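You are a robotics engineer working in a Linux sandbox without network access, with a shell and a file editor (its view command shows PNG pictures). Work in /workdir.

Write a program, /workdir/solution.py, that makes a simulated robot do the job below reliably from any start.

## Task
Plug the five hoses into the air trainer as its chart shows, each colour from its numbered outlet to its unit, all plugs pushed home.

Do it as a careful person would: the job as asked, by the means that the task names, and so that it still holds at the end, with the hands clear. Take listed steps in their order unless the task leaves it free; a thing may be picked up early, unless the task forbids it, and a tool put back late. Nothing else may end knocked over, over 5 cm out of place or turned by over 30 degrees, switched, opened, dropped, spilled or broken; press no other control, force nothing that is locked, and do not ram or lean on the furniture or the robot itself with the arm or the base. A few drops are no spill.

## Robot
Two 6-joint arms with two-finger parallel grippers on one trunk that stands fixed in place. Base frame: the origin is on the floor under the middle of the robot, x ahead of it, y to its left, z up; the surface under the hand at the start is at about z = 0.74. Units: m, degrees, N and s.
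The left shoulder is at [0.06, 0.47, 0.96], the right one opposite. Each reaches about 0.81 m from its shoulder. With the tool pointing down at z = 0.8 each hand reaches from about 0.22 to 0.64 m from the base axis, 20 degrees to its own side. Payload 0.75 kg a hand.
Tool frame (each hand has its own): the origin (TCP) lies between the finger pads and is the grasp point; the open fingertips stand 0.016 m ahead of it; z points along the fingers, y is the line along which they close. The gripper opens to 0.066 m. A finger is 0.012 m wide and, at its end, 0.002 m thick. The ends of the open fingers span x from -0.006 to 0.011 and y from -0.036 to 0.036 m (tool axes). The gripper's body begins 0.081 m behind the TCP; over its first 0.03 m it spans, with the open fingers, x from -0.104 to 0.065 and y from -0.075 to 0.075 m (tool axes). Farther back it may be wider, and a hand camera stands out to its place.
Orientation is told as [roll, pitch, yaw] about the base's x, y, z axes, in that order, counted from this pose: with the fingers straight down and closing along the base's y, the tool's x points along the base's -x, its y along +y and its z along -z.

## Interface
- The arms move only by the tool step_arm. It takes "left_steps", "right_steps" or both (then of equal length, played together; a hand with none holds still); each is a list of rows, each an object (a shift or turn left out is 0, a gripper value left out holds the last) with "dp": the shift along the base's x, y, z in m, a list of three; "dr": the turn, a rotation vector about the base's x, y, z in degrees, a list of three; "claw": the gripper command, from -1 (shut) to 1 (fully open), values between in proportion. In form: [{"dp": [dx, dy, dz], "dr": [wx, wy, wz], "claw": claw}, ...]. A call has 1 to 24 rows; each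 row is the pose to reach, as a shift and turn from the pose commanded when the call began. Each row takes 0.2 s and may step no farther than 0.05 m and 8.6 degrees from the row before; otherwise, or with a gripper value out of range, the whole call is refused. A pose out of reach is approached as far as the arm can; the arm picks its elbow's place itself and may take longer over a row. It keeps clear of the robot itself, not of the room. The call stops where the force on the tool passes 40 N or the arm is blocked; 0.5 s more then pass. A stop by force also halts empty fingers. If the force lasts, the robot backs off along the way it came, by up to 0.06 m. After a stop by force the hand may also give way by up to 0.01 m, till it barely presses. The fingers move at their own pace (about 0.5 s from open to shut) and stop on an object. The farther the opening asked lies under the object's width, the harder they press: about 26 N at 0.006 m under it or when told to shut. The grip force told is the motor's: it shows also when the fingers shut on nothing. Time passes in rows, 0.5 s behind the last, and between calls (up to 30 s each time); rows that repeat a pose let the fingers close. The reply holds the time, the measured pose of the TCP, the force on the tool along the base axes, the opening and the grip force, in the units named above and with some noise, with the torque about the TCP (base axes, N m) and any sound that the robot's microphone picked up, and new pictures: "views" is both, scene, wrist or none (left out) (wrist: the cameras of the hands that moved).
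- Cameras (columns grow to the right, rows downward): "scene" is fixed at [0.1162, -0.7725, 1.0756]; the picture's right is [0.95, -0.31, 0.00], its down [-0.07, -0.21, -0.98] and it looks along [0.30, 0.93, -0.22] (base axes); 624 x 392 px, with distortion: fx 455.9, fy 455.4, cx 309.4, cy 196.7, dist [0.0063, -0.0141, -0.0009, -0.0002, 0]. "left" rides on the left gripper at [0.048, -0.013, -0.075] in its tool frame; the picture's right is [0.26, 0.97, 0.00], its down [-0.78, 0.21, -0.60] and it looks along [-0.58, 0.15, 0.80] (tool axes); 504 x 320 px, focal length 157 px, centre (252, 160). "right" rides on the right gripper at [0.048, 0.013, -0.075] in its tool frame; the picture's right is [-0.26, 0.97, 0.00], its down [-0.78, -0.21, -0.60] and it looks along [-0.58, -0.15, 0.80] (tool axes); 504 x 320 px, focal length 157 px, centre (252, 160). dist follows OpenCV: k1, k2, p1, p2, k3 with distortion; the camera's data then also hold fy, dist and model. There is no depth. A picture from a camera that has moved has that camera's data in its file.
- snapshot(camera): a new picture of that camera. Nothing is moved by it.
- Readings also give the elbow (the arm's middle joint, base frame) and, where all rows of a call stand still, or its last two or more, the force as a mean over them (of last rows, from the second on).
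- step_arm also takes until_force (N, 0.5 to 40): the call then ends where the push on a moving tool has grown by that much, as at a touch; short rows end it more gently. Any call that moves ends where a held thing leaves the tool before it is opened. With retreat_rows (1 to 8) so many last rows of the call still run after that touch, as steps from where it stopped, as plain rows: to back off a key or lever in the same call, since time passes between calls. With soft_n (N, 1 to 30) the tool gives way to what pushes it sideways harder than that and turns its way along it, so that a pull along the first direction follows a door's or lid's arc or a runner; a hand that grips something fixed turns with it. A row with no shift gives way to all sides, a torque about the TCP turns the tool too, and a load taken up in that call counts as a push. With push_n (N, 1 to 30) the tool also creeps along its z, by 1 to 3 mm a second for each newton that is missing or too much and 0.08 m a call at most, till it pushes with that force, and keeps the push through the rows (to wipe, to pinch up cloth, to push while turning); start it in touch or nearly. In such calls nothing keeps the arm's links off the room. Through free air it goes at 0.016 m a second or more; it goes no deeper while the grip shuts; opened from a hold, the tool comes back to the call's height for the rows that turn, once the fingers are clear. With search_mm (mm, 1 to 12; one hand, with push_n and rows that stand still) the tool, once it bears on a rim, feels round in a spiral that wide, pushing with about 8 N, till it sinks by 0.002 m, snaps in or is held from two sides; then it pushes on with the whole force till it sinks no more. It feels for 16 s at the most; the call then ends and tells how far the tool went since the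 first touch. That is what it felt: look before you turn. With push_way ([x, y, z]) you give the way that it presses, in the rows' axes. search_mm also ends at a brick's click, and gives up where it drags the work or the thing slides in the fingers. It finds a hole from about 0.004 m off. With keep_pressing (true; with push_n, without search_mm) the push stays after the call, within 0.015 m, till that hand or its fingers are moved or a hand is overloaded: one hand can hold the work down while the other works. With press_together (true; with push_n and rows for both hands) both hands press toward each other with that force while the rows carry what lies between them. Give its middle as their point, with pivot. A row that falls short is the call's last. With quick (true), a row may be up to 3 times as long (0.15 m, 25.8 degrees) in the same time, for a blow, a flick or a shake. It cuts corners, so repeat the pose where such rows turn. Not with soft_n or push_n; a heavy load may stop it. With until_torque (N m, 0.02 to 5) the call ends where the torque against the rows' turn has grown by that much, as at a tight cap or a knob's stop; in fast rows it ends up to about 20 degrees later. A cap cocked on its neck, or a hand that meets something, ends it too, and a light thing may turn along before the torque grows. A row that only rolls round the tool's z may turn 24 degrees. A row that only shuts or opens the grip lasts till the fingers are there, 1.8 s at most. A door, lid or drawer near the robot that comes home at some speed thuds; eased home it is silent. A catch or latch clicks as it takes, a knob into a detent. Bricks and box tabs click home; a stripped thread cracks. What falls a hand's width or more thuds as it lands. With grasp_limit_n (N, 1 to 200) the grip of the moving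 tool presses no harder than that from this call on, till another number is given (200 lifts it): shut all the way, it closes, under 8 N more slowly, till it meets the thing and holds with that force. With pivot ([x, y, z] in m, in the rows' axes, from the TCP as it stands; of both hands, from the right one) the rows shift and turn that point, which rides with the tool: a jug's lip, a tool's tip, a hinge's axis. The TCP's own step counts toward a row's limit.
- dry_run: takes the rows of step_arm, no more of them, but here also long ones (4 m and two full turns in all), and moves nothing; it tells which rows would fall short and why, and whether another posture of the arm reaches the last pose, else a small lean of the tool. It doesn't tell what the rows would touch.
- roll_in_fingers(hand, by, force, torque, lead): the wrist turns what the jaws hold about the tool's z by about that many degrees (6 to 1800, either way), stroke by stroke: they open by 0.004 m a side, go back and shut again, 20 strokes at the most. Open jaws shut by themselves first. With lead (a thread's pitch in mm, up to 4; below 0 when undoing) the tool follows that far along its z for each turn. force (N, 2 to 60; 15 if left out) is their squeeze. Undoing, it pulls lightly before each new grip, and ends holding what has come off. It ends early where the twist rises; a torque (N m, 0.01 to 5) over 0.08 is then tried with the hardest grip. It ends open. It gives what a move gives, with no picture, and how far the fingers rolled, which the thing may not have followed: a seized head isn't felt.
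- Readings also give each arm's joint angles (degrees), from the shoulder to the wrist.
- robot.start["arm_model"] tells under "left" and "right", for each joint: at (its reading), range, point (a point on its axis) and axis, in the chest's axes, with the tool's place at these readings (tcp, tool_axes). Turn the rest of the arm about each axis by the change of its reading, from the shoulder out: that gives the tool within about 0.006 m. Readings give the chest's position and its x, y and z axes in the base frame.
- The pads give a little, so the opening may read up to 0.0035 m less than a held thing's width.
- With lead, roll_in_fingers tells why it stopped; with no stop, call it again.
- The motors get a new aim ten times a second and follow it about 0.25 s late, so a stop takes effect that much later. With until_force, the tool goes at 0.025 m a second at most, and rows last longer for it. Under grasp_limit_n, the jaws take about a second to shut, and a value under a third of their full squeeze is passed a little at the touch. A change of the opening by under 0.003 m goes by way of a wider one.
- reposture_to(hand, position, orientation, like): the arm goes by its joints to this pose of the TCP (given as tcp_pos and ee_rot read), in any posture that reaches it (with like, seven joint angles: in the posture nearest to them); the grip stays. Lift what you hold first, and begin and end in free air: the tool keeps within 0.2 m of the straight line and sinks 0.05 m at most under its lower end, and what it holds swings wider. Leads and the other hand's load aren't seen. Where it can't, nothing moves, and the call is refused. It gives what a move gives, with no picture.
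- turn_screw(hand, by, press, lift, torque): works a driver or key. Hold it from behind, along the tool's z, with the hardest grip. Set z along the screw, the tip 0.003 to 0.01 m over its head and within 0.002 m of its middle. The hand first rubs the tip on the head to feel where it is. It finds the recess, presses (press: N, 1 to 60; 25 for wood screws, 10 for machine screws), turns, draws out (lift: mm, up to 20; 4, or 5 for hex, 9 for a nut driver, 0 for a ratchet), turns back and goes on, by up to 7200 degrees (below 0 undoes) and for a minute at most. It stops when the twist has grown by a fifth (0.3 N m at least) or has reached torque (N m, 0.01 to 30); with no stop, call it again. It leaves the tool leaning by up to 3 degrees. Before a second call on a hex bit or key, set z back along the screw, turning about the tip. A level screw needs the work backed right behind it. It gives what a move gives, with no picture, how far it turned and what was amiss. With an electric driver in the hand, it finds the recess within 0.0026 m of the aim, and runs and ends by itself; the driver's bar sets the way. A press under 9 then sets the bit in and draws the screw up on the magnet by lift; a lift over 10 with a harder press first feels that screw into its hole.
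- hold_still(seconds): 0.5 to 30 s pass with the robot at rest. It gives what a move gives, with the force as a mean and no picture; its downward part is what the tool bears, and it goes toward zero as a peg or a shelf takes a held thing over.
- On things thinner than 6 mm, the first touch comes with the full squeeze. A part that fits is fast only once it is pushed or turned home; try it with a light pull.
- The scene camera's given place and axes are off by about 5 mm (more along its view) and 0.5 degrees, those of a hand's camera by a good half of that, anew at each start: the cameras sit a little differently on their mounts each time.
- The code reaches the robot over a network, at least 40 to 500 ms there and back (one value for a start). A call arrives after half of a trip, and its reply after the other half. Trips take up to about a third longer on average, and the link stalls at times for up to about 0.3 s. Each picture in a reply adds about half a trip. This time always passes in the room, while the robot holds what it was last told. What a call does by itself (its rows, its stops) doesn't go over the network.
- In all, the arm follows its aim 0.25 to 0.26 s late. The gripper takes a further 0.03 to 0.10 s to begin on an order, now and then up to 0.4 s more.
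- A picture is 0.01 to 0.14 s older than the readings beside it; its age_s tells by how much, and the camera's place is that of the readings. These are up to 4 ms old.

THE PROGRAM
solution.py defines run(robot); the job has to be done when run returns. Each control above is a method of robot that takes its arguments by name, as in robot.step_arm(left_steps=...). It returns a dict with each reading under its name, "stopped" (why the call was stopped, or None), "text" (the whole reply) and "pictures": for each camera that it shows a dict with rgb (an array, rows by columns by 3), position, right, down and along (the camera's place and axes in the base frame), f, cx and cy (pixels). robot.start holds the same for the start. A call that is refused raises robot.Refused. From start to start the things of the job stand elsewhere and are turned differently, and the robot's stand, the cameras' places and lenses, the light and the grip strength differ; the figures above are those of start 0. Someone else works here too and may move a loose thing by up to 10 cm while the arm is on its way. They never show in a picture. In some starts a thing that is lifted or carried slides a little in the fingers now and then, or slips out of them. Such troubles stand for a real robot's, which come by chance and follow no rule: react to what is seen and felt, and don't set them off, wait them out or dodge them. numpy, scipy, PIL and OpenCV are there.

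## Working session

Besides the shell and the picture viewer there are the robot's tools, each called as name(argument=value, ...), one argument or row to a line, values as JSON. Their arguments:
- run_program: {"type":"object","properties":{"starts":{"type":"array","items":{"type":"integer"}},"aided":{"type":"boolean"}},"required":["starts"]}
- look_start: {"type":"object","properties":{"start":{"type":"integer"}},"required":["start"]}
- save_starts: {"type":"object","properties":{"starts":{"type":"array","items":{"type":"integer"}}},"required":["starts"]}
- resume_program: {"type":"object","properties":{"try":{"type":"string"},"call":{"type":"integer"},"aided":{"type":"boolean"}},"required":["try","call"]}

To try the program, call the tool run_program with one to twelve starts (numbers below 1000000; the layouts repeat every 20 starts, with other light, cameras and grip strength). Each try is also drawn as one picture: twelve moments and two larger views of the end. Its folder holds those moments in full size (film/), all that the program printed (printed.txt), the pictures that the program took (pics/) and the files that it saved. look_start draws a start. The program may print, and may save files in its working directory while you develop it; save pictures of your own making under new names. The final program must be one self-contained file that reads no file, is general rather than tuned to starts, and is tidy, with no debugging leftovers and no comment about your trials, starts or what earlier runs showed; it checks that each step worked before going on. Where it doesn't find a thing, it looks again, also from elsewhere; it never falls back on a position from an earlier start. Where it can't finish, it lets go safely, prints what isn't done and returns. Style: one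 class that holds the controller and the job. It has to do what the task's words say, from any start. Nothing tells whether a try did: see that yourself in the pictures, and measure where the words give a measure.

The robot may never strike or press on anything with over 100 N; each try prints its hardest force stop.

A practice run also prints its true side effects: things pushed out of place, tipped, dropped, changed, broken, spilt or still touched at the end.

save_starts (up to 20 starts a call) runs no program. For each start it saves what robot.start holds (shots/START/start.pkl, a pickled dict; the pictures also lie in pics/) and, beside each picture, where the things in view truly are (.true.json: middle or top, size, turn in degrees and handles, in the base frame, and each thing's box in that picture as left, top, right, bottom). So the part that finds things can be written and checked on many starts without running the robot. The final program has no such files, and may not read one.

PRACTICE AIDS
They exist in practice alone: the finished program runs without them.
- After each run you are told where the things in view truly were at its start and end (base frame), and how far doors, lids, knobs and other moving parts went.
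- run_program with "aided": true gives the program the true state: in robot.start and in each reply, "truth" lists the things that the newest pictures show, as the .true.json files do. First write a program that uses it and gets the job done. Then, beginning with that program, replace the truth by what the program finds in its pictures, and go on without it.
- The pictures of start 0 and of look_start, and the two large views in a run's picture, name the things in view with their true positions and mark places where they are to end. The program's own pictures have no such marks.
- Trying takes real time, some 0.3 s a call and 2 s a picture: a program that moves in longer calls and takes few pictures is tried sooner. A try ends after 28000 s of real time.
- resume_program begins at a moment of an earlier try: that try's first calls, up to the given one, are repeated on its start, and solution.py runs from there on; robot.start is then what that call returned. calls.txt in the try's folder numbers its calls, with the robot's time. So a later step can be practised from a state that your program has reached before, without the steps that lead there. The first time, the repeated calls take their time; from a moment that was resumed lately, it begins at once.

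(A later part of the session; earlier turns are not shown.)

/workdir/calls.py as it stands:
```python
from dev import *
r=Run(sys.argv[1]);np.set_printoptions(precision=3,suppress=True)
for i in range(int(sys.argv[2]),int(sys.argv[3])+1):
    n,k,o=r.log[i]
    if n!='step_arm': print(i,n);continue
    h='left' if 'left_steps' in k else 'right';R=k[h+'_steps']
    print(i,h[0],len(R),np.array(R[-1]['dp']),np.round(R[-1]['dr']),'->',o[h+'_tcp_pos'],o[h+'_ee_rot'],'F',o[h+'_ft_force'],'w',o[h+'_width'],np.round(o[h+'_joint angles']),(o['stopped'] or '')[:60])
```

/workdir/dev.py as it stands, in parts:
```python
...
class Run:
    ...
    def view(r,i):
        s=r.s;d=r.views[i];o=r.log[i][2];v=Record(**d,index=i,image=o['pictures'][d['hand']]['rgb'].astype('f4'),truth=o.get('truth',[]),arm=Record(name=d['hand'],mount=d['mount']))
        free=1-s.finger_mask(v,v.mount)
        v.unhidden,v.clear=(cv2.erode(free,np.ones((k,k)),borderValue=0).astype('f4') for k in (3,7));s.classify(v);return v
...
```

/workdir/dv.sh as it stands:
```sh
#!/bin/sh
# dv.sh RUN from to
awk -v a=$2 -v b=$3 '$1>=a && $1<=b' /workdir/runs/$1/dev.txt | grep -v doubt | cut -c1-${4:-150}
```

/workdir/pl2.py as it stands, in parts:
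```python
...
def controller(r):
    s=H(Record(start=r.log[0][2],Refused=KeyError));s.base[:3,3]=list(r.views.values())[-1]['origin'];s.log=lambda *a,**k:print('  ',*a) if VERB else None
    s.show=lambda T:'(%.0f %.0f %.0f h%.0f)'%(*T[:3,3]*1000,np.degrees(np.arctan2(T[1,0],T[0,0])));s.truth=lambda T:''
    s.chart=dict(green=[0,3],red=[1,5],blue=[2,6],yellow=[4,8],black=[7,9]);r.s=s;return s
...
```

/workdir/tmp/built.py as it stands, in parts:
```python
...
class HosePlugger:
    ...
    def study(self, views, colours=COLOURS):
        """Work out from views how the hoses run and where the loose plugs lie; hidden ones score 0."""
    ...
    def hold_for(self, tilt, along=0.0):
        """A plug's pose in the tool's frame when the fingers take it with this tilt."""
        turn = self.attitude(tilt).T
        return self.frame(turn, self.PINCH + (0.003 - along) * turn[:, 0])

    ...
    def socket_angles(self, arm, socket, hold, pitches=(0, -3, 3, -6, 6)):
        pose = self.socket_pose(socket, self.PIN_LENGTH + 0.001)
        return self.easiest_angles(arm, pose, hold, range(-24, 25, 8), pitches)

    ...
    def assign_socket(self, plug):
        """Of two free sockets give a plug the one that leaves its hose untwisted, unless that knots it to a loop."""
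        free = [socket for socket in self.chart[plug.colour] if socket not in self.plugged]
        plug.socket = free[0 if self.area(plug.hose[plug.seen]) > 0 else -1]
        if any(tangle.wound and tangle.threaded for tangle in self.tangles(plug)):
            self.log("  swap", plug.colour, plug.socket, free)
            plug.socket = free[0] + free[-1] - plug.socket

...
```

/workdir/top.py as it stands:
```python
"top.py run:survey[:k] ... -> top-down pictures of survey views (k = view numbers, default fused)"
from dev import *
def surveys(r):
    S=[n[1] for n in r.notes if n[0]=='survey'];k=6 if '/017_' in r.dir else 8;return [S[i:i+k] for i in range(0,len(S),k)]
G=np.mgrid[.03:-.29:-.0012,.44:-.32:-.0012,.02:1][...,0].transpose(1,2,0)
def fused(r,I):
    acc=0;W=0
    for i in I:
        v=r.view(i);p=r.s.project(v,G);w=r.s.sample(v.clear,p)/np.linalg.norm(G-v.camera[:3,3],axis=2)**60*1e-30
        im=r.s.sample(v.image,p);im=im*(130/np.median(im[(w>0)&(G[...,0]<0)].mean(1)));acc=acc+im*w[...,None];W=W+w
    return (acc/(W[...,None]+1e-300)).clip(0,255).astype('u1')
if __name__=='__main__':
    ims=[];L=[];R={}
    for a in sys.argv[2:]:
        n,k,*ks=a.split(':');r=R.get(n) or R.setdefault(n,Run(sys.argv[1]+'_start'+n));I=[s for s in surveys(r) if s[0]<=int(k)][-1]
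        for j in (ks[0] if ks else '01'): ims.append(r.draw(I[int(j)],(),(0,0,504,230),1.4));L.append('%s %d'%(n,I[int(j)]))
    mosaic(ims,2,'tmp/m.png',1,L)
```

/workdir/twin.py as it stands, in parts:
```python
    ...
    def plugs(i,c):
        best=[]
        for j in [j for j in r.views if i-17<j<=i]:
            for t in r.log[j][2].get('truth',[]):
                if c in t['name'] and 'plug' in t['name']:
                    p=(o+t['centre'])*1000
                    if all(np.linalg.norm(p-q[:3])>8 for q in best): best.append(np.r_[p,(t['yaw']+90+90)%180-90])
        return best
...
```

```bash
cd /workdir && sh dv.sh 023_start64 655 760 190 | head -60
```

```text
661 survey {9: 'black', 7: 'black', 8: 'yellow', 4: 'yellow', 3: 'green', 0: 'green', 5: 'red', 1: 'red', 6: 'blue'} 1
661   swap blue 2 [2]
661   blue 2 (-125.2 15.8 10.2 h45 p11) score 0.75 drawback -16.0 snag 28 left t26 o0.030 s2 cost 1.5
661 TAKE blue 2 2 left
665 again (-124.8 16.1 10.4 h42 p11) 0.85
665 refined (-125.2 15.8 8.9 h45 p12) true(-125.4 15.6 9.6 h229 p12)
665   grip 26 0.03 2 cost 1.5 [-130.97   12.06   18.66]
669   at [ 0.57 -0.69 -0.09] [-1.9  6.2  1.2]
669   at [ 0.57 -0.69 -0.09] [-1.9  6.2  1.2]
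670   closed 0.0136
674 lay (-140.0 1.4 11.5 h6 p-0)
695 survey {9: 'black', 7: 'black', 8: 'yellow', 4: 'yellow', 3: 'green', 0: 'green', 5: 'red', 1: 'red', 6: 'blue'} 1
695   swap blue 2 [2]
695   blue 2 (-133.8 13.0 10.8 h45 p10) score 0.72 drawback -16.0 snag 30 left t26 o0.030 s2 cost 1.5
695   tug blue right at [-172.96  -25.78   16.67] by [-53.03 -53.03  28.5 ] cost 15.1
695 TAKE blue 2 2 left
699 again (-132.1 13.1 10.0 h50 p9) 0.82
699 refined (-133.6 12.8 9.2 h47 p13) true(-134.3 13.6 9.6 h232 p12)
699   grip 26 0.03 2 cost 1.9 [-139.24    8.82   18.63]
703   at [ 0.47  1.72 -0.03] [ 0.3 -0.9 -2.1]
703   at [ 0.47  1.72 -0.03] [ 0.3 -0.9 -2.1]
704   closed 0.0136
708 lay (-140.0 -1.1 11.5 h6 p0)
729 survey {9: 'black', 7: 'black', 8: 'yellow', 4: 'yellow', 3: 'green', 0: 'green', 5: 'red', 1: 'red', 6: 'blue'} 1
729   swap blue 2 [2]
729   blue 2 (-131.9 11.2 11.0 h47 p14) score 0.76 drawback -16.0 snag 29 left t26 o0.030 s2 cost 2.0
729   tug blue right at [-187.08  -37.21   19.84] by [-53.03 -53.03  57.  ] cost 15.1
729 TAKE blue 2 2 left
733 again (-130.9 11.5 10.9 h48 p13) 0.82
733 refined (-131.4 11.4 8.8 h47 p12) true(-131.3 11.6 9.6 h231 p12)
733   grip 26 0.03 2 cost 1.9 [-137.05    7.48   18.71]
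740   at [ 0.01  2.01 -0.6 ] [ 0.6 -1.6  0.7]
740   at [ 0.01  2.01 -0.6 ] [ 0.6 -1.6  0.7]
741   closed 0.0136
745 lay (-140.0 -2.3 11.5 h6 p-0)
```

```bash
cd /workdir && cat gb.py; cat det2.py | head -60; cat devwrap.py
```

```text
"gb.py RUN start:call:colour:socket -> grip cost breakdown"
from pl2 import *
np.set_printoptions(precision=1,linewidth=200,suppress=True)
for a in sys.argv[2:]:
    n,k,c,so=a.split(':');r=Run(sys.argv[1]+'_start'+n);s=controller(r);I=[x for x in surveys(r) if x[0]<=int(k)][-1];V=[r.view(i) for i in I];s.plugged=V[0].plugged;s.study(V)
    for p in s.plugs: s.assign_socket(p)
    p=[p for p in s.plugs if p.colour==c and p.socket==int(so)][0];B=s.obstacles(p);L=s.lying(p);print(a,s.show(p.pose))
    loc=(B[:,:3]-L[:3,3])@L[:3,:3];print((loc[np.linalg.norm(loc[:,:2],axis=1)<.027]*1000).round().T)
    for tilt in (33,26,20,10,-5):
        pose=s.tool_for(L,s.hold_for(tilt),0)
        print(tilt,'hind',np.array([s.hindrance(pose,o,B) for o in (.03,.025,.021)]),'strain',np.array([s.strain(a,pose) for a in s.arms]),'socket',np.array([s.socket_strain(a,p.socket,tilt) for a in s.arms]),[None if j is None else np.degrees(j).round() for j in (s.posture_for(a,pose) for a in s.arms)])
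from top import *
import time
def truths(r,I):
    P=[]
    for i in I:
        o=r.views[i]['origin']
        for t in r.log[i][2].get('truth',[]):
            c=o+t['centre']
            if 'plug' in t['name'] and all(np.linalg.norm(c-q[1])>.004 for q in P) and not (c[0]>-.014 and abs(c[2]-.048)<.003): P.append((t['name'].split()[0],c,t['yaw']+90,t['tilt']-90))
    return P
COL=dict(red=(255,120,120),green=(0,255,0),blue=(0,255,255),yellow=(255,255,255),black=(255,0,255))
def overlay(r,v,plugs,hoses,S=1.4):
    im=np.ascontiguousarray(r.draw(v.index,[p.pose for p in plugs],(0,0,504,230),S)[::-1,::-1])
    for c,h in hoses.items():
        for q in (r.s.project(v,h)+.5)*S-.5:
            if abs(q).max()<2000: cv2.circle(im,(int(q[0]*16),int(q[1]*16)),20,COL[c],-1,cv2.LINE_AA,4)
    return np.ascontiguousarray(im[::-1,::-1])

def analyse(r,I):
    s=r.s;V=[r.view(i) for i in I];s.plugged=V[0].plugged;sp=s.carve(V);plugs=[];ends={}
    for c in s.COLOURS:
        known=[s.socket_pose(k) for k,x in s.plugged.items() if x==c]
        while len(known)<2:
            p,sc=s.spot_plug(V,c,sp[c],known);known.append(p);plugs.append(Record(colour=c,pose=p,score=sc))
        ends[c]=known
    return V,sp,plugs,ends
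if __name__=='__main__':
  for n in sys.argv[1:]:
    r=Run(n);s=r.s;seen=set();D=[]
    for I in surveys(r):
        V,sp,plugs,ends=analyse(r,I);T=truths(r,I);out=[]
        for p in plugs:
            d=min([np.linalg.norm(p.pose[:3,3]+.002*p.pose[:3,0]-t[1]) for t in T if t[0]==p.colour],default=1)*1000;D.append((d,p.score))
            key=(p.colour,*(p.pose[:2,3]*40).round(),d>5)
            if (d>5 or p.score<.4) and key not in seen: seen.add(key);out.append('%s %.2f d%.0f %s'%(p.colour,p.score,d,(p.pose[:3,3]*1000).round().astype(int)))
        if out: print(n[4:],I[0],'; '.join(out))
    print(n,len(D),np.percentile(D,[10,50,90],axis=0).T.round(2).ravel())


# ---- development only
import pickle as _pickle, traceback as _tb, time as _time
class _Logged:
    def __init__(s, robot):
        s._r = robot; s.start = robot.start; s.Refused = robot.Refused; s.log = [0]; s.out = open('calls.pkl', 'wb'); _pickle.dump(('start', {}, robot.start), s.out); s.last = robot.start; s.notes = []; s.truth = []; s.t = 0; s.views = {}; s.troubles = 0; s.takes = []
    def __getattr__(s, name):
        def call(**k):
            o = getattr(s._r, name)(**k); s.log.append(0); _pickle.dump((name, k, o), s.out); s.last = o; s.t = o.get('t', s.t)
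            if o.get('pictures'): s.truth = o.get('truth', [])
            x = [l for l in o['text'].split('\n') if l.startswith('heard') and l != 'heard: snap']
            if x: print(len(s.log) - 1, x, file=_F)
            return o
        return call
_F = None
def _log(self, *a, view=None, pose=None, views=None, plugs=None):
    r = self.robot; print(len(r.log) - 1, *a, file=_F, flush=True)
    if a[0] in ('TROUBLE',): r.troubles += 1
    if a[0] == 'TAKE':
        r.takes.append(len(self.plugged))
        if r.takes[-9:].count(r.takes[-1]) == 9: raise KeyError('dev stop')
    if view is not None: r.notes.append((a[0], view.index, [pose]))
    for v in views or []: r.notes.append((a[0], v.index, [p.pose for p in plugs]))
def _show(self, T):
    return '(%.1f %.1f %.1f h%.0f p%.0f)' % (*T[:3, 3] * 1000, np.degrees(np.arctan2(T[1, 0], T[0, 0])), np.degrees(np.arcsin(T[2, 0])))
def _origin(self):
    b = self.base[:3, 3]; return np.array([round(b[0] / .05) * .05, round((b[1] - .003) / .05) * .05 + .003, -.74])
def _truth(self, T):
    P = [t for t in self.robot.truth if 'plug' in t['name']]
    if not P: return ''
    t = min(P, key=lambda t: np.linalg.norm(_origin(self) + t['centre'] - T[:3, 3]))
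    return 'true(%.1f %.1f %.1f h%.0f p%.0f)' % (*(_origin(self) + t['centre'] - .002 * T[:3, 0]) * 1000, t['yaw'] + 90, t['tilt'] - 90)
_photo = HosePlugger.photograph
def _photograph(self, arm):
    v = _photo(self, arm); v.index = len(self.robot.log) - 1; return v
_loc = HosePlugger.locate
def _locate(self, v):
    _loc(self, v)
    self.robot.views[v.index] = dict(hand=v.arm.name, focal=v.focal, centre=v.centre, opening=v.opening, camera=v.camera, tool=v.tool, mount=v.arm.mount, located=v.located, origin=_origin(self), plugged=dict(self.plugged))
    if not v.located: _log(self, 'not located')
    return v
HosePlugger.log = _log; HosePlugger.show = _show; HosePlugger.truth = _truth; HosePlugger.photograph = _photograph; HosePlugger.locate = _locate
def run(robot):
    global _F
    np.set_printoptions(precision=2, suppress=True, linewidth=200)
    _F = open('dev.txt', 'w'); r = _Logged(robot); t0 = _time.time(); s = HosePlugger(r)
    try:
        s.run()
    except Exception:
        print(_tb.format_exc()); print(_tb.format_exc(), file=_F)
    finally:
        print('plugged', len(s.plugged), 'troubles', getattr(r, 'troubles', 0) if 'troubles' in vars(r) else 0, 'real %.0f cpu %.0f mem %d' % (_time.time() - t0, _time.process_time(), __import__('resource').getrusage(0).ru_maxrss / 1024))
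        _F.close(); r.out.close(); _pickle.dump((None, r.notes, r.views), open('log.pkl', 'wb'))
```

```bash
cd /workdir && grep -n -B12 -A3 ' lay ' runs/023_start69/dev.txt | cut -c1-170; grep -n -B12 -A3 ' lay ' runs/023_start74/dev.txt | cut -c1-170
```

```text
116-324     push 13 [15.38 70.96 47.45] [-17.7    4.48   1.46] 0.0135 True 
117-331 seat 3 green 0.57 (-12.2 72.3 47.9 h-0 p0) true(-12.0 73.0 48.0 h-1 p0)
118-347 survey {8: 'yellow', 4: 'yellow', 9: 'black', 7: 'black', 3: 'green'} 5
119-347   green 0 (-96.1 172.8 7.9 h38 p-2) score 0.80 drawback -16.0 snag 0 left t33 o0.030 s0 cost 0.3
120-347 TAKE green 0 0 left
121-351 again (-96.7 174.1 9.0 h36 p-3) 0.83
122-351 refined (-97.1 172.2 7.4 h35 p0) true(-97.6 172.8 8.0 h36 p0)
123-351   grip 33 0.03 0 cost 0.3 [-102.77  168.18   19.01]
124-358   at [ 0.71 -0.55 -0.92] [-2.2  2.7  1.6]
125-358   at [ 0.71 -0.55 -0.92] [-2.2  2.7  1.6]
126-359   closed 0.0135
127-366 hold 0.0135 (-38.1 305.2 46.8 h-17 p64) (-37.8 306.4 47.9 h-19 p64) true(-36.8 306.3 46.2 h-5 p29)
128:367 lay (-100.0 243.0 11.5 h29 p0)
129-388 survey {8: 'yellow', 4: 'yellow', 9: 'black', 7: 'black', 3: 'green'} 5
130-388   green 0 (-78.9 211.6 7.5 h30 p-0) score 0.77 drawback -16.0 snag 0 left t33 o0.030 s0 cost 0.3
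131-388 TAKE green 0 0 left
217-558   swap green 0 [0, 3]
218-558   red 1 (-46.4 100.9 11.8 h4 p-10) score 0.49 drawback -16.0 snag 6 left t33 o0.030 s1 cost 1.4
219-558   tug red left at [-176.53   11.73   46.08] by [38.27 92.39 57.  ] cost 17.3
220-558   green 3 (-160.7 147.6 8.8 h116 p-7) score 0.80 drawback -8.0 snag 0 left t10 o0.030 s3 cost 6.0
221-558 TAKE red 1 1 left
222-562 again (-48.2 101.0 12.9 h1 p-5) 0.60
223-562 refined (-46.7 102.0 8.3 h5 p-2) true(-46.0 102.8 8.1 h2 p0)
224-562   grip 33 0.03 1 cost 1.8 [-53.27  99.97  19.06]
225-569   at [-1.05  0.83 -0.54] [-0.6 -1.5  3.6]
226-569   at [-1.05  0.83 -0.54] [-0.6 -1.5  3.6]
227-570   closed 0.0136
228-577 hold 0.0136 (-39.0 220.3 49.2 h-0 p80) (-39.1 221.5 48.5 h-1 p80) true(-36.3 220.0 51.0 h-30 p47)
229:578 lay (-140.0 222.9 11.5 h29 p0)
230-579 ['heard: thud']
231-579 TROUBLE the left hand was stopped: stopped in row 7 (left hand): the held thing left the tool; the commanded pose is now the measured one
232-598 survey {9: 'black', 7: 'black', 8: 'yellow', 4: 'yellow', 6: 'blue', 2: 'blue', 5: 'red'} 3
--
235-598   swap green 0 [0, 3]
236-598   red 1 (-68.0 128.0 11.6 h25 p-17) score 0.59 drawback -16.0 snag 6 left t33 o0.030 s1 cost 1.2
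237-598   tug red right at [-149.8    35.59   47.16] by [-53.03  53.03  57.  ] cost 12.1
238-598   green 3 (-173.6 149.7 9.1 h143 p8) score 0.74 drawback -8.0 snag 0 left t-5 o0.021 sNone cost 11.5
239-598 TAKE red 1 1 left
240-602 again (-68.4 127.7 13.6 h28 p-16) 0.58
241-602 refined (-69.1 127.8 11.0 h23 p-18) true(-68.8 128.3 10.6 h25 p-15)
242-602   grip 33 0.03 1 cost 1.2 [-73.68 125.87  21.53]
243-606   at [ 0.66  0.42 -1.27] [-2.3  2.8  2.4]
244-607   at [ 0.95 -0.27 -0.28] [-1.9  3.2  1.9]
245-608   closed 0.0136
246-615 hold 0.0139 (-37.2 220.4 49.3 h-16 p64) (-36.1 220.0 51.5 h-10 p55) true(-33.1 220.2 52.4 h-20 p45)
247:616 lay (-140.0 221.7 11.5 h29 p0)
248-617 ['heard: thud']
249-617 TROUBLE the left hand was stopped: stopped in row 10 (left hand): the held thing left the tool; the commanded pose is now the measured one
250-637 survey {9: 'black', 7: 'black', 8: 'yellow', 4: 'yellow', 6: 'blue', 2: 'blue', 5: 'red'} 3
```

```bash
cd /workdir && cat > t64.py <<'E'
from pl2 import *
r=Run('023_start64');s=controller(r);I=[x for x in surveys(r) if x[0]<=695][-1];V=[r.view(i) for i in I];s.plugged=V[0].plugged;s.study(V)
p=s.plugs[0];s.assign_socket(p);print(s.show(p.pose))
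arm=s.arms[0]
for tilt in (10,14,17,20,23,26,33,40):
  print(tilt,[ (round(x[0],1),x[1]) for x in [s.socket_angles(arm,2,s.hold_for(tilt,a)) for a in (-.003,0,.003)]])
for so in range(10):
  print(so,[[round(s.socket_angles(a,so,s.hold_for(t))[0],1) for t in (10,15,20,26,33,40,46)] for a in s.arms])
E
python t64.py; python calls.py 023_start64 669 676
```

```text
(-134 13 11 h46)
10 [(inf, (-24, -6)), (inf, (-24, -6)), (inf, (-24, -6))]
14 [(inf, (-24, -6)), (inf, (-24, -6)), (inf, (-24, -6))]
17 [(inf, (-24, -6)), (inf, (-24, -6)), (inf, (-24, -6))]
20 [(inf, (-24, -6)), (inf, (-24, -6)), (inf, (-24, -6))]
23 [(np.float64(2.6), (0, -6)), (np.float64(3.0), (0, -6)), (np.float64(1.8), (24, -3))]
26 [(np.float64(0.8), (0, -3)), (np.float64(1.0), (24, 0)), (np.float64(1.0), (24, 0))]
33 [(np.float64(0.0), (0, 0)), (np.float64(0.1), (0, 0)), (np.float64(0.4), (0, 0))]
40 [(np.float64(0.0), (0, 0)), (np.float64(0.1), (0, 0)), (np.float64(0.4), (0, 0))]
0 [[inf, inf, inf, np.float64(1.3), np.float64(0.1), np.float64(0.2), np.float64(0.5)], [inf, inf, inf, inf, inf, inf, inf]]
1 [[inf, inf, inf, np.float64(1.3), np.float64(0.1), np.float64(0.1), np.float64(0.1)], [inf, inf, inf, inf, inf, inf, inf]]
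2 [[inf, inf, inf, np.float64(1.0), np.float64(0.1), np.float64(0.1), np.float64(0.1)], [inf, inf, inf, inf, inf, inf, inf]]
3 [[np.float64(0.5), np.float64(0.0), np.float64(0.0), np.float64(0.0), np.float64(0.1), np.float64(0.1), np.float64(0.1)], [np.float64(5.2), np.float64(2.2), np.float64(1.1), np.float64(0.6), np.float64(0.4), np.float64(0.4), np.float64(0.4)]]
4 [[np.float64(0.6), np.float64(0.1), np.float64(0.1), np.float64(0.0), np.float64(0.1), np.float64(0.1), np.float64(0.1)], [np.float64(2.3), np.float64(0.9), np.float64(0.3), np.float64(0.2), np.float64(0.2), np.float64(0.2), np.float64(0.1)]]
5 [[np.float64(0.9), np.float64(0.2), np.float64(0.2), np.float64(0.1), np.float64(0.1), np.float64(0.1), np.float64(0.1)], [np.float64(0.8), np.float64(0.2), np.float64(0.2), np.float64(0.1), np.float64(0.1), np.float64(0.1), np.float64(0.1)]]
6 [[np.float64(3.3), np.float64(1.0), np.float64(0.3), np.float64(0.3), np.float64(0.2), np.float64(0.2), np.float64(0.2)], [np.float64(0.6), np.float64(0.1), np.float64(0.1), np.float64(0.0), np.float64(0.1), np.float64(0.1), np.float64(0.1)]]
7 [[np.float64(6.6), np.float64(3.1), np.float64(1.7), np.float64(0.8), np.float64(0.5), np.float64(0.4), np.float64(0.4)], [np.float64(0.5), np.float64(0.0), np.float64(0.0), np.float64(0.0), np.float64(0.1), np.float64(0.1), np.float64(0.1)]]
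8 [[inf, inf, inf, inf, inf, inf, inf], [inf, inf, inf, np.float64(1.0), np.float64(0.1), np.float64(0.1), np.float64(0.1)]]
9 [[inf, inf, inf, inf, inf, inf, inf], [inf, inf, inf, np.float64(1.3), np.float64(0.1), np.float64(0.1), np.float64(0.2)]]
669 l 4 [ 0.004 -0.003  0.001] [-1. -0. -0.] -> [0.365, 0.004, 0.7582] [-9.7, -31.3, 49.4] F [-1.9, 6.2, 1.2] w 0.0177 [ 68.  61.   0.  54. -34.  74. 127.] 
670 l 2 [0. 0. 0.] [0. 0. 0.] -> [0.3653, 0.0038, 0.7582] [-9.8, -31.3, 49.4] F [-1.9, 5.2, 1.3] w 0.0136 [ 68.  61.   0.  54. -34.  74. 127.] 
671 l 3 [-0.009 -0.014  0.024] [-2. -0. -0.] -> [0.3579, -0.0034, 0.7653] [-9.9, -30.9, 49.5] F [1.2, 0.2, -3.1] w 0.0136 [ 69.  61.   0.  52. -33.  75. 126.] 
672 l 3 [-0.014  0.003  0.01 ] [1. 0. 0.] -> [0.3448, -0.0037, 0.7784] [-10.3, -30.9, 49.8] F [3.6, -7.0, -3.0] w 0.0136 [ 70.  58.   0.  55. -33.  76. 128.] 
673 l 5 [ 0.001 -0.002  0.051] [-0. -0. -0.] -> [0.346, -0.0055, 0.8245] [-9.8, -31.5, 49.3] F [-0.1, -1.4, -3.2] w 0.0136 [ 70.  55.   0.  53. -33.  81. 124.] 
674 l 2 [ 0.    -0.     0.002] [-0. -0. -0.] -> [0.346, -0.0057, 0.8268] [-9.9, -31.5, 49.4] F [-0.3, -2.0, -3.5] w 0.0136 [ 70.  55.   0.  53. -33.  81. 124.] 
675 l 12 [ 0.006  0.003 -0.003] [  2.  13. -38.] -> [0.3517, -0.0052, 0.829] [-1.2, -18.9, 8.0] F [3.4, -6.3, -1.4] w 0.0136 [ 65.  45.   0.  68. -20.  62.  81.] 
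676 l 7 [-0.005  0.002 -0.082] [ 1. -1. -1.] -> [0.35, -0.0036, 0.7638] [-1.7, -20.1, 8.1] F [0.9, -0.3, 1.4] w 0.0136 [ 65.  50.   0.  71. -23.  54.  86.] 
```

```bash
cd /workdir && python pic.py 023_start69 2 1.4 360 366 && echo ok; cat pic.py
```

```text
ok
"pic.py run cols scale idx...   (idx may be 's' for all surveys, 'sN' for the Nth survey)"
from dev import *
r=Run(sys.argv[1]);N={n[1]:n[2] for n in r.notes};S=[n[1] for n in r.notes if n[0]=='survey'];I=[]
for a in sys.argv[4:]: I+= S if a=='s' else [S[2*int(a[1:])],S[2*int(a[1:])+1]] if a[0]=='s' else [i for i in r.views if int(a.split(':')[0])<=i<=int(a.split(':')[-1])]
mosaic([r.draw(i,N.get(i,()),S=float(sys.argv[3])) for i in I],int(sys.argv[2]),'tmp/m.png',1,I)
```

View /workdir/tmp/m.png

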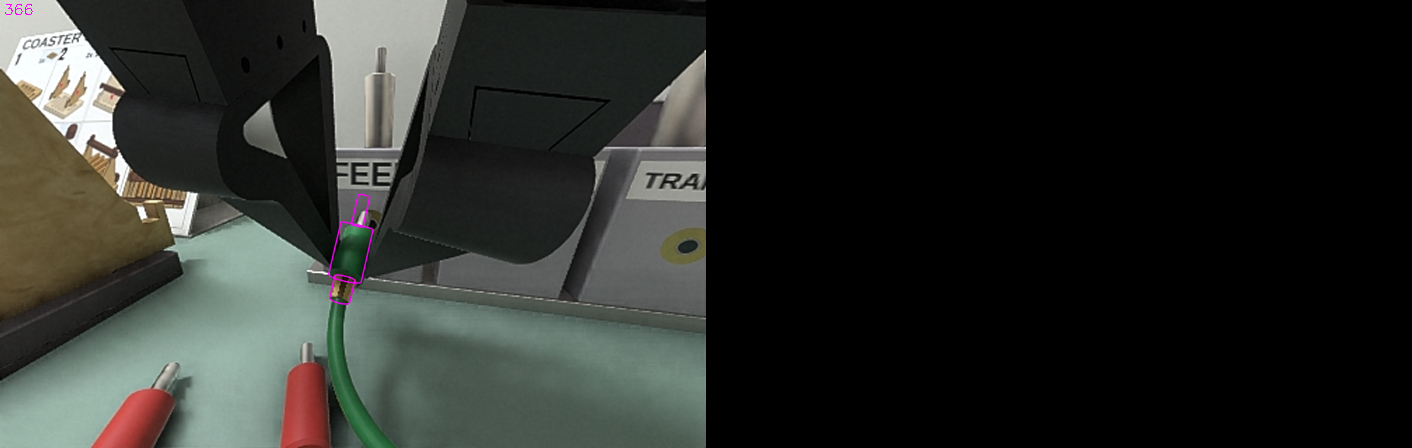

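```bash
cd /workdir && grep -n survey runs/023_start64/dev.txt | cut -c1-40 | head -8; V=1 python pl2.py 023 64:150:0 64:200:0 64:250:01 2>&1 | cut -c1-170
```

```text
2:50 survey {} 10
21:98 survey {9: 'black'} 9
40:146 survey {9: 'black', 7: 'black'} 8
60:199 survey {9: 'black', 7: 'black', 8
79:249 survey {9: 'black', 7: 'black', 8
98:300 survey {9: 'black', 7: 'black', 8
120:352 survey {9: 'black', 7: 'black', 
141:405 survey {9: 'black', 7: 'black', 
     yellow 8 (-108 -79 7 h-31) score 0.80 drawback 0.0 snag 0 right t33 o0.030 s8 cost 0.3
64:150:0 9.5s 0.2s ('yellow', 8, 'right', 'cost 0.3', 8, '(-108 -79 7 h-31)', False)
     yellow 4 (-84 -25 8 h35) score 0.65 drawback -16.0 snag 0 right t26 o0.030 s4 cost 0.6
64:200:0 8.2s 0.2s ('yellow', 4, 'right', 'cost 0.6', 4, '(-84 -25 8 h35)', False)
     swap blue 6 [2, 6]
     swap blue 2 [2, 6]
     blue 6 (-188 15 8 h122) score 0.79 drawback -8.0 snag 0 right t26 o0.021 s6 cost 9.3
     tug blue right at [-173.28 -113.77   42.46] by [ 0. 50.  0.] cost 9.7
     green 3 (-70 161 7 h-10) score 0.83 drawback 0.0 snag 0 left t26 o0.030 s3 cost 0.1
64:250:01 7.4s 0.6s ('green', 3, 'left', 'cost 0.1', 3, '(-70 161 7 h-10)', False)
```

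View /workdir/tmp/m.png

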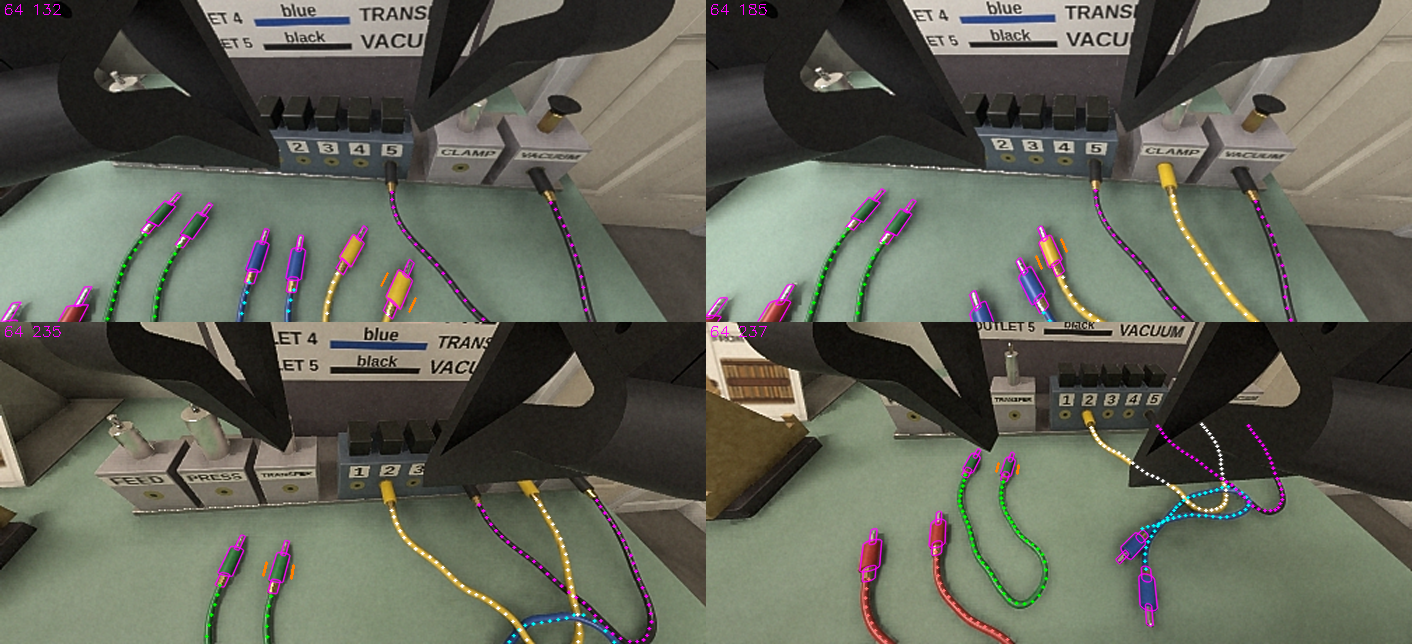

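```bash
cd /workdir && sh dv.sh 023_start62 355 470 170 | grep -v push | cut -c1-140 | head -40; echo; sh dv.sh 023_start74 415 560 170 | grep -v push | cut -c1-140 | head -60; python pl2.py 023 62:360:12 62:440:12 74:422:12 74:460:12 74:505:01 2>&1 | cut -c1-170
```

```text
357 survey {9: 'black', 7: 'black', 8: 'yellow', 4: 'yellow', 6: 'blue', 2: 'blue'} 4
357   swap green 0 [0, 3]
357   swap green 3 [0, 3]
357   green 3 (-217.6 140.1 9.4 h150 p11) score 0.95 drawback -8.0 snag 0 left t26 o0.030 s3 cost 0.4
357 TAKE green 3 3 left
361 not located
361 again (-219.0 139.6 10.9 h154 p15) 0.92
361 refined (-218.3 140.1 9.3 h156 p14) true(-219.2 140.2 9.5 h-22 p13)
361   grip 20 0.03 3 cost 0.3 [-213.11  137.79   18.98]
366   at [-0.57 -0.99  0.72] [-2.6  2.1  0.6]
366   at [-0.57 -0.99  0.72] [-2.6  2.1  0.6]
367   closed 0.0136
375 hold 0.0133 (-37.9 72.0 47.8 h-0 p0) (-37.0 72.0 47.5 h-1 p-0) true(-38.0 72.0 49.0 h179 p-1)
382   aimed (-8, 0) [-0.   -0.99  2.09] [ 2.  -2.8 -3. ]
399 seat 3 green 0.67 (-13.1 72.0 48.0 h-0 p1) true(-13.0 72.0 48.0 h180 p0)
399 PUSH AGAIN 3 0.01286032887172421
404   at [-0.01 -1.68  0.36] [-3.3  4.6  0.6]
404   at [-0.01 -1.68  0.36] [-3.3  4.6  0.6]
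418 seat 3 green 0.67 (-12.1 72.0 48.0 h-0 p0) true(-12.0 72.0 48.0 h180 p0)
434 survey {9: 'black', 7: 'black', 8: 'yellow', 4: 'yellow', 6: 'blue', 2: 'blue', 3: 'green'} 3
434   swap green 0 [0]
434   green 0 (-180.2 104.2 9.6 h-140 p-12) score 0.79 drawback -16.0 snag 20 left t33 o0.030 s0 cost 1.8
434   tug green left at [-56.19 172.72  33.82] by [-69.29 -28.7  -57.  ] cost 12.1
434 TAKE green 0 0 left
437 not located
437 again (-181.5 103.5 11.2 h-143 p-9) 0.82
437 refined (-180.3 103.9 9.1 h-148 p-11) true(-181.3 104.0 9.4 h33 p-8)
437   grip 33 0.03 0 cost 2.2 [-176.94  109.38   19.32]
444   at [-0.15 -1.32  0.  ] [-1.1  2.   2.1]
444   at [-0.15 -1.32  0.  ] [-1.1  2.   2.1]
445   closed 0.0133
454 hold 0.0133 (-39.5 293.3 49.0 h-1 p-0) (-39.0 293.0 48.6 h-3 p7) true(-38.0 293.1 47.7 h180 p6)
461   aimed (8, 0) [-1.32 -0.85  0.71] [-1.3 -8.4 -2.6]

419 survey {9: 'black', 7: 'black', 8: 'yellow', 4: 'yellow', 6: 'blue', 2: 'blue'} 4
419   swap green 3 [0, 3]
419   swap green 0 [0, 3]
419   green 3 (-160.2 149.8 8.2 h116 p-4) score 0.71 drawback -8.0 snag 0 left t10 o0.030 s3 cost 4.7
419 TAKE green 3 3 left
423 not located
423 again (-158.9 150.5 7.7 h116 p-1) 0.88
423 refined (-159.1 150.2 5.8 h117 p3) true(-161.1 150.2 7.9 h-64 p0)
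423   grip 20 0.021 3 cost 10.0 [-158.39  148.83   19.57]
428   at [-0.35 -1.72  3.46] [-4.   3.3 12.3]
429   at [-0.35 -1.82  3.46] [-2.56  2.56 10.32]
429 TROUBLE something lies under the fingertips
449 survey {9: 'black', 7: 'black', 8: 'yellow', 4: 'yellow', 6: 'blue', 2: 'blue'} 4
449   swap green 3 [0, 3]
449   swap green 0 [0, 3]
449   green 3 (-160.4 149.8 8.5 h113 p-6) score 0.77 drawback -8.0 snag 0 left t10 o0.030 s3 cost 6.8
449   tug green left at [-120.18   21.18   24.76] by [35.36 35.36  0.  ] cost 10.0
449   red 5 (-89.6 262.8 8.4 h-26 p3) score 0.86 drawback 0.0 snag 0 left t10 o0.030 s5 cost 1.5
449 TAKE red 5 5 left
452 again (-89.7 263.0 8.2 h-25 p3) 0.93
452 refined (-90.0 263.9 7.2 h-26 p3) true(-90.8 263.9 6.9 h-28 p0)
452   grip 10 0.03 5 cost 1.5 [-92.21 264.98  19.58]
456   at [ 1.09 -0.59  0.36] [-1.8  0.8  1. ]
456   at [ 1.09 -0.59  0.36] [-1.8  0.8  1. ]
457   closed 0.0136
464 hold 0.0136 (-37.3 -3.6 51.2 h1 p3) (-36.9 -3.8 50.7 h-1 p-2) true(-37.0 -3.0 51.1 h0 p0)
471   aimed (-16, -3) [-2.3   0.1  -0.96] [ 0.6 -0.3 -0.3]
486 seat 5 red 0.58 (-12.3 0.6 48.0 h-0 p0) true(-12.0 1.0 48.0 h-2 p1)
502 survey {9: 'black', 7: 'black', 8: 'yellow', 4: 'yellow', 6: 'blue', 2: 'blue', 5: 'red'} 3
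502   swap green 3 [0, 3]
502   swap green 0 [0, 3]
502   red 1 (-163.7 176.1 18.0 h64 p1) score 0.78 drawback -16.0 snag 0 left t33 o0.030 s1 cost 0.3
502 TAKE red 1 1 left
506 not located
506 again (-161.4 177.9 16.7 h67 p2) 0.72
506 refined (-163.8 175.0 15.9 h66 p2) true(-163.8 176.2 15.9 h61 p2)
506   grip 33 0.03 1 cost 0.3 [-166.68  168.57   25.29]
510   at [-0.09  1.05 -0.01] [-1.7  3.8  1.1]
510   at [-0.09  1.05 -0.01] [-1.7  3.8  1.1]
511   closed 0.0136
518 hold 0.0136 (-37.0 226.7 48.0 h0 p0) (-37.6 227.3 48.5 h0 p7) true(-44.0 227.0 51.8 h-2 p7)
520 hold 0.0136 (-36.9 227.4 45.4 h0 p6) (-37.2 227.6 45.8 h0 p7) true(-43.0 227.0 48.7 h-2 p7)
522   aimed (0, -6) [-1.75  0.31  0.03] [-2.2  1.4  0.7]
542 seat 1 red EMPTY 0.02
558 survey {9: 'black', 7: 'black', 8: 'yellow', 4: 'yellow', 6: 'blue', 2: 'blue', 5: 'red'} 3
558   swap red 1 [1]
558   swap green 3 [0, 3]
558   swap green 0 [0, 3]
558   red 1 (-46.4 100.9 11.8 h4 p-10) score 0.49 drawback -16.0 snag 6 left t33 o0.030 s1 cost 1.4
558   tug red left at [-176.53   11.73   46.08] by [38.27 92.39 57.  ] cost 17.3
558   green 3 (-160.7 147.6 8.8 h116 p-7) score 0.80 drawback -8.0 snag 0 left t10 o0.030 s3 cost 6.0
558 TAKE red 1 1 left
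62:360:12 6.1s 0.5s ('green', 3, 'right', 'cost 7.2', 3, '(-175 132 8 h119)', False)
62:440:12 4.9s 0.9s ('green', 0, 'left', 'cost 1.5', 0, '(-180 104 10 h-140)', False)
74:422:12 5.5s 0.5s ('green', 3, 'left', 'cost 7.1', 3, '(-160 150 8 h116)', False)
74:460:12 5.8s 0.1s ('green', 3, 'left', 'cost 3.9', 3, '(-161 150 9 h113)', False)
74:505:01 5.2s 0.1s ('red', 1, 'left', 'cost 0.3', 1, '(-163 176 18 h64)', False)
```

View /workdir/tmp/m.png

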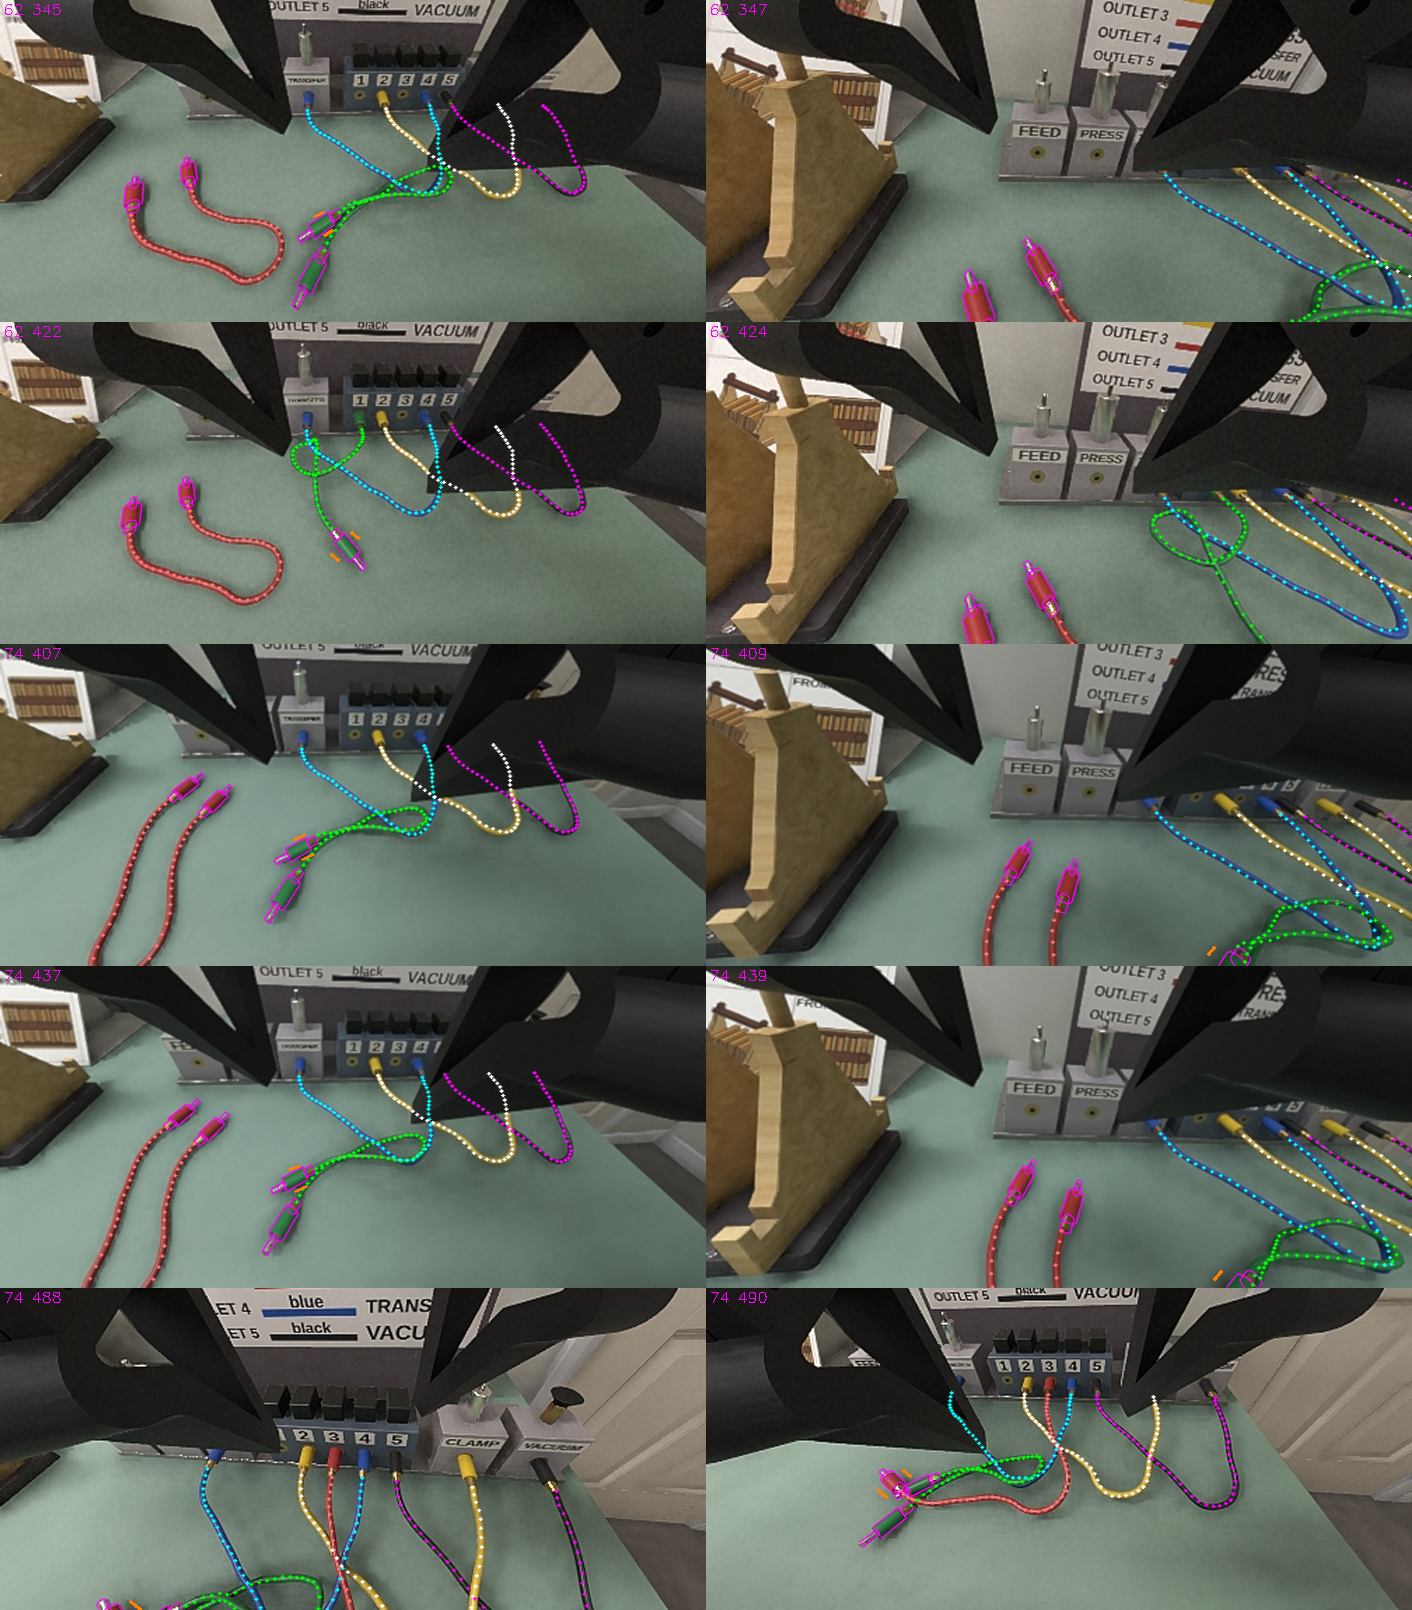

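```bash
cd /workdir && sh dv.sh 023_start74 511 545 170; python calls.py 023_start74 510 524
```

```text
511   closed 0.0136
518 hold 0.0136 (-37.0 226.7 48.0 h0 p0) (-37.6 227.3 48.5 h0 p7) true(-44.0 227.0 51.8 h-2 p7)
520 hold 0.0136 (-36.9 227.4 45.4 h0 p6) (-37.2 227.6 45.8 h0 p7) true(-43.0 227.0 48.7 h-2 p7)
522   aimed (0, -6) [-1.75  0.31  0.03] [-2.2  1.4  0.7]
523     push 1 [  0.98 229.01  48.25] [-2.42  1.31  0.89] 0.0136 False 
524     push 3 [  4.87 230.33  49.32] [-2.57  1.69  1.13] 0.0136 False 
525     push 5 [  5.85 231.22  48.89] [-7.12  1.93  2.76] 0.0136 False 
526     push 7 [  6.24 230.64  48.06] [-10.17   2.     2.69] 0.0136 False 
527     push 9 [  6.44 230.51  47.8 ] [-12.91   1.06   1.32] 0.0136 False 
528     push 11 [  6.62 230.43  47.94] [-13.95   0.59  -1.15] 0.0136 False 
529     push 13 [  6.68 229.56  48.12] [-15.29   0.16  -1.84] 0.0136 False 
530     push 15 [  7.2  229.3   48.48] [-15.84   0.33  -0.72] 0.0133 False 
531     push 17 [  7.4  229.44  48.39] [-16.86   0.04   0.07] 0.0133 False 
532     push 19 [  7.87 229.41  48.52] [-18.56   0.07  -0.42] 0.0136 False 
533     push 21 [  8.79 229.64  48.97] [-19.47   0.14  -0.65] 0.0136 False 
534     push 23 [ 12.43 229.78  50.85] [-20.14  -0.81  -0.84] 0.0136 False 
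542 seat 1 red EMPTY 0.02
510 l 3 [ 0.003 -0.004  0.002] [-0. -0. -0.] -> [0.3374, 0.1632, 0.7681] [1.0, -36.1, 60.3] F [-1.7, 3.8, 1.1] w 0.018 [ 62.  44.   0.  90. -31.  71. 139.] 
511 l 2 [0. 0. 0.] [-0. -0. -0.] -> [0.3375, 0.163, 0.7682] [1.1, -36.1, 60.2] F [-2.7, 3.9, 0.6] w 0.0136 [ 62.  44.   0.  90. -31.  71. 139.] 
512 l 3 [-0.005 -0.017  0.021] [-1. -1.  0.] -> [0.3317, 0.1504, 0.7776] [0.9, -36.3, 60.2] F [1.1, 0.5, -2.2] w 0.0136 [ 63.  44.   0.  88. -30.  74. 139.] 
513 l 3 [-0.013  0.004  0.003] [0. 0. 0.] -> [0.3211, 0.1503, 0.7825] [0.5, -36.0, 60.9] F [2.1, -2.6, -2.6] w 0.0136 [ 64.  42.   0.  89. -30.  74. 140.] 
514 l 6 [ 0.001 -0.002  0.051] [-0. -0. -0.] -> [0.3205, 0.1511, 0.8321] [0.9, -36.3, 60.7] F [-0.5, -0.9, -1.8] w 0.0136 [ 64.  36.   0.  89. -29.  80. 137.] 
515 l 18 [ 0.098  0.073 -0.004] [  2.   4. -66.] -> [0.4193, 0.2181, 0.8317] [2.9, -31.5, -5.9] F [2.3, -2.7, -2.3] w 0.0136 [ 45.  19.   0. 118. -51.  28.  82.] 
516 l 4 [ 0.034  0.    -0.02 ] [ 1. -1. -0.] -> [0.4507, 0.2211, 0.8174] [4.2, -32.7, -7.2] F [-2.3, 0.9, 1.7] w 0.0136 [ 42.  24.   0. 114. -55.  26.  82.] 
517 l 3 [ 0.006 -0.002 -0.019] [-0. -0.  0.] -> [0.457, 0.2175, 0.799] [3.9, -33.1, -7.0] F [-2.3, 0.9, 1.2] w 0.0136 [ 41.  28.   0. 113. -60.  25.  88.] 
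518 snapshot
519 l 2 [ 0.001  0.001 -0.003] [ 0.  1. -0.] -> [0.4577, 0.2179, 0.7958] [3.9, -32.4, -7.1] F [-1.8, 0.9, 0.7] w 0.0136 [ 41.  28.   0. 112. -58.  25.  86.] 
520 snapshot
521 l 3 [ 0.006  0.001 -0.001] [ 0.  1. -0.] -> [0.4642, 0.2189, 0.7945] [3.8, -31.0, -7.5] F [-2.8, 1.5, 1.5] w 0.0136 [ 40.  29.   0. 111. -53.  25.  79.] 
522 l 2 [ 0.003 -0.001  0.001] [-0. -0. -0.] -> [0.4674, 0.219, 0.7953] [3.8, -31.0, -7.5] F [-2.2, 1.4, 0.7] w 0.0136 [ 40.  29.   0. 110. -52.  25.  78.] 
523 l 4 [0.004 0.001 0.   ] [ 0. -0.  1.] -> [0.4701, 0.2194, 0.7953] [3.7, -31.5, -6.9] F [-2.4, 1.7, 0.9] w 0.0136 [ 40.  29.   0. 110. -53.  25.  80.] 
524 l 4 [0.004 0.002 0.001] [-0. -0.  0.] -> [0.474, 0.2205, 0.7963] [3.8, -31.7, -6.6] F [-3.1, 2.3, 0.8] w 0.0136 [ 39.  30.   0. 109. -53.  25.  79.] 
```

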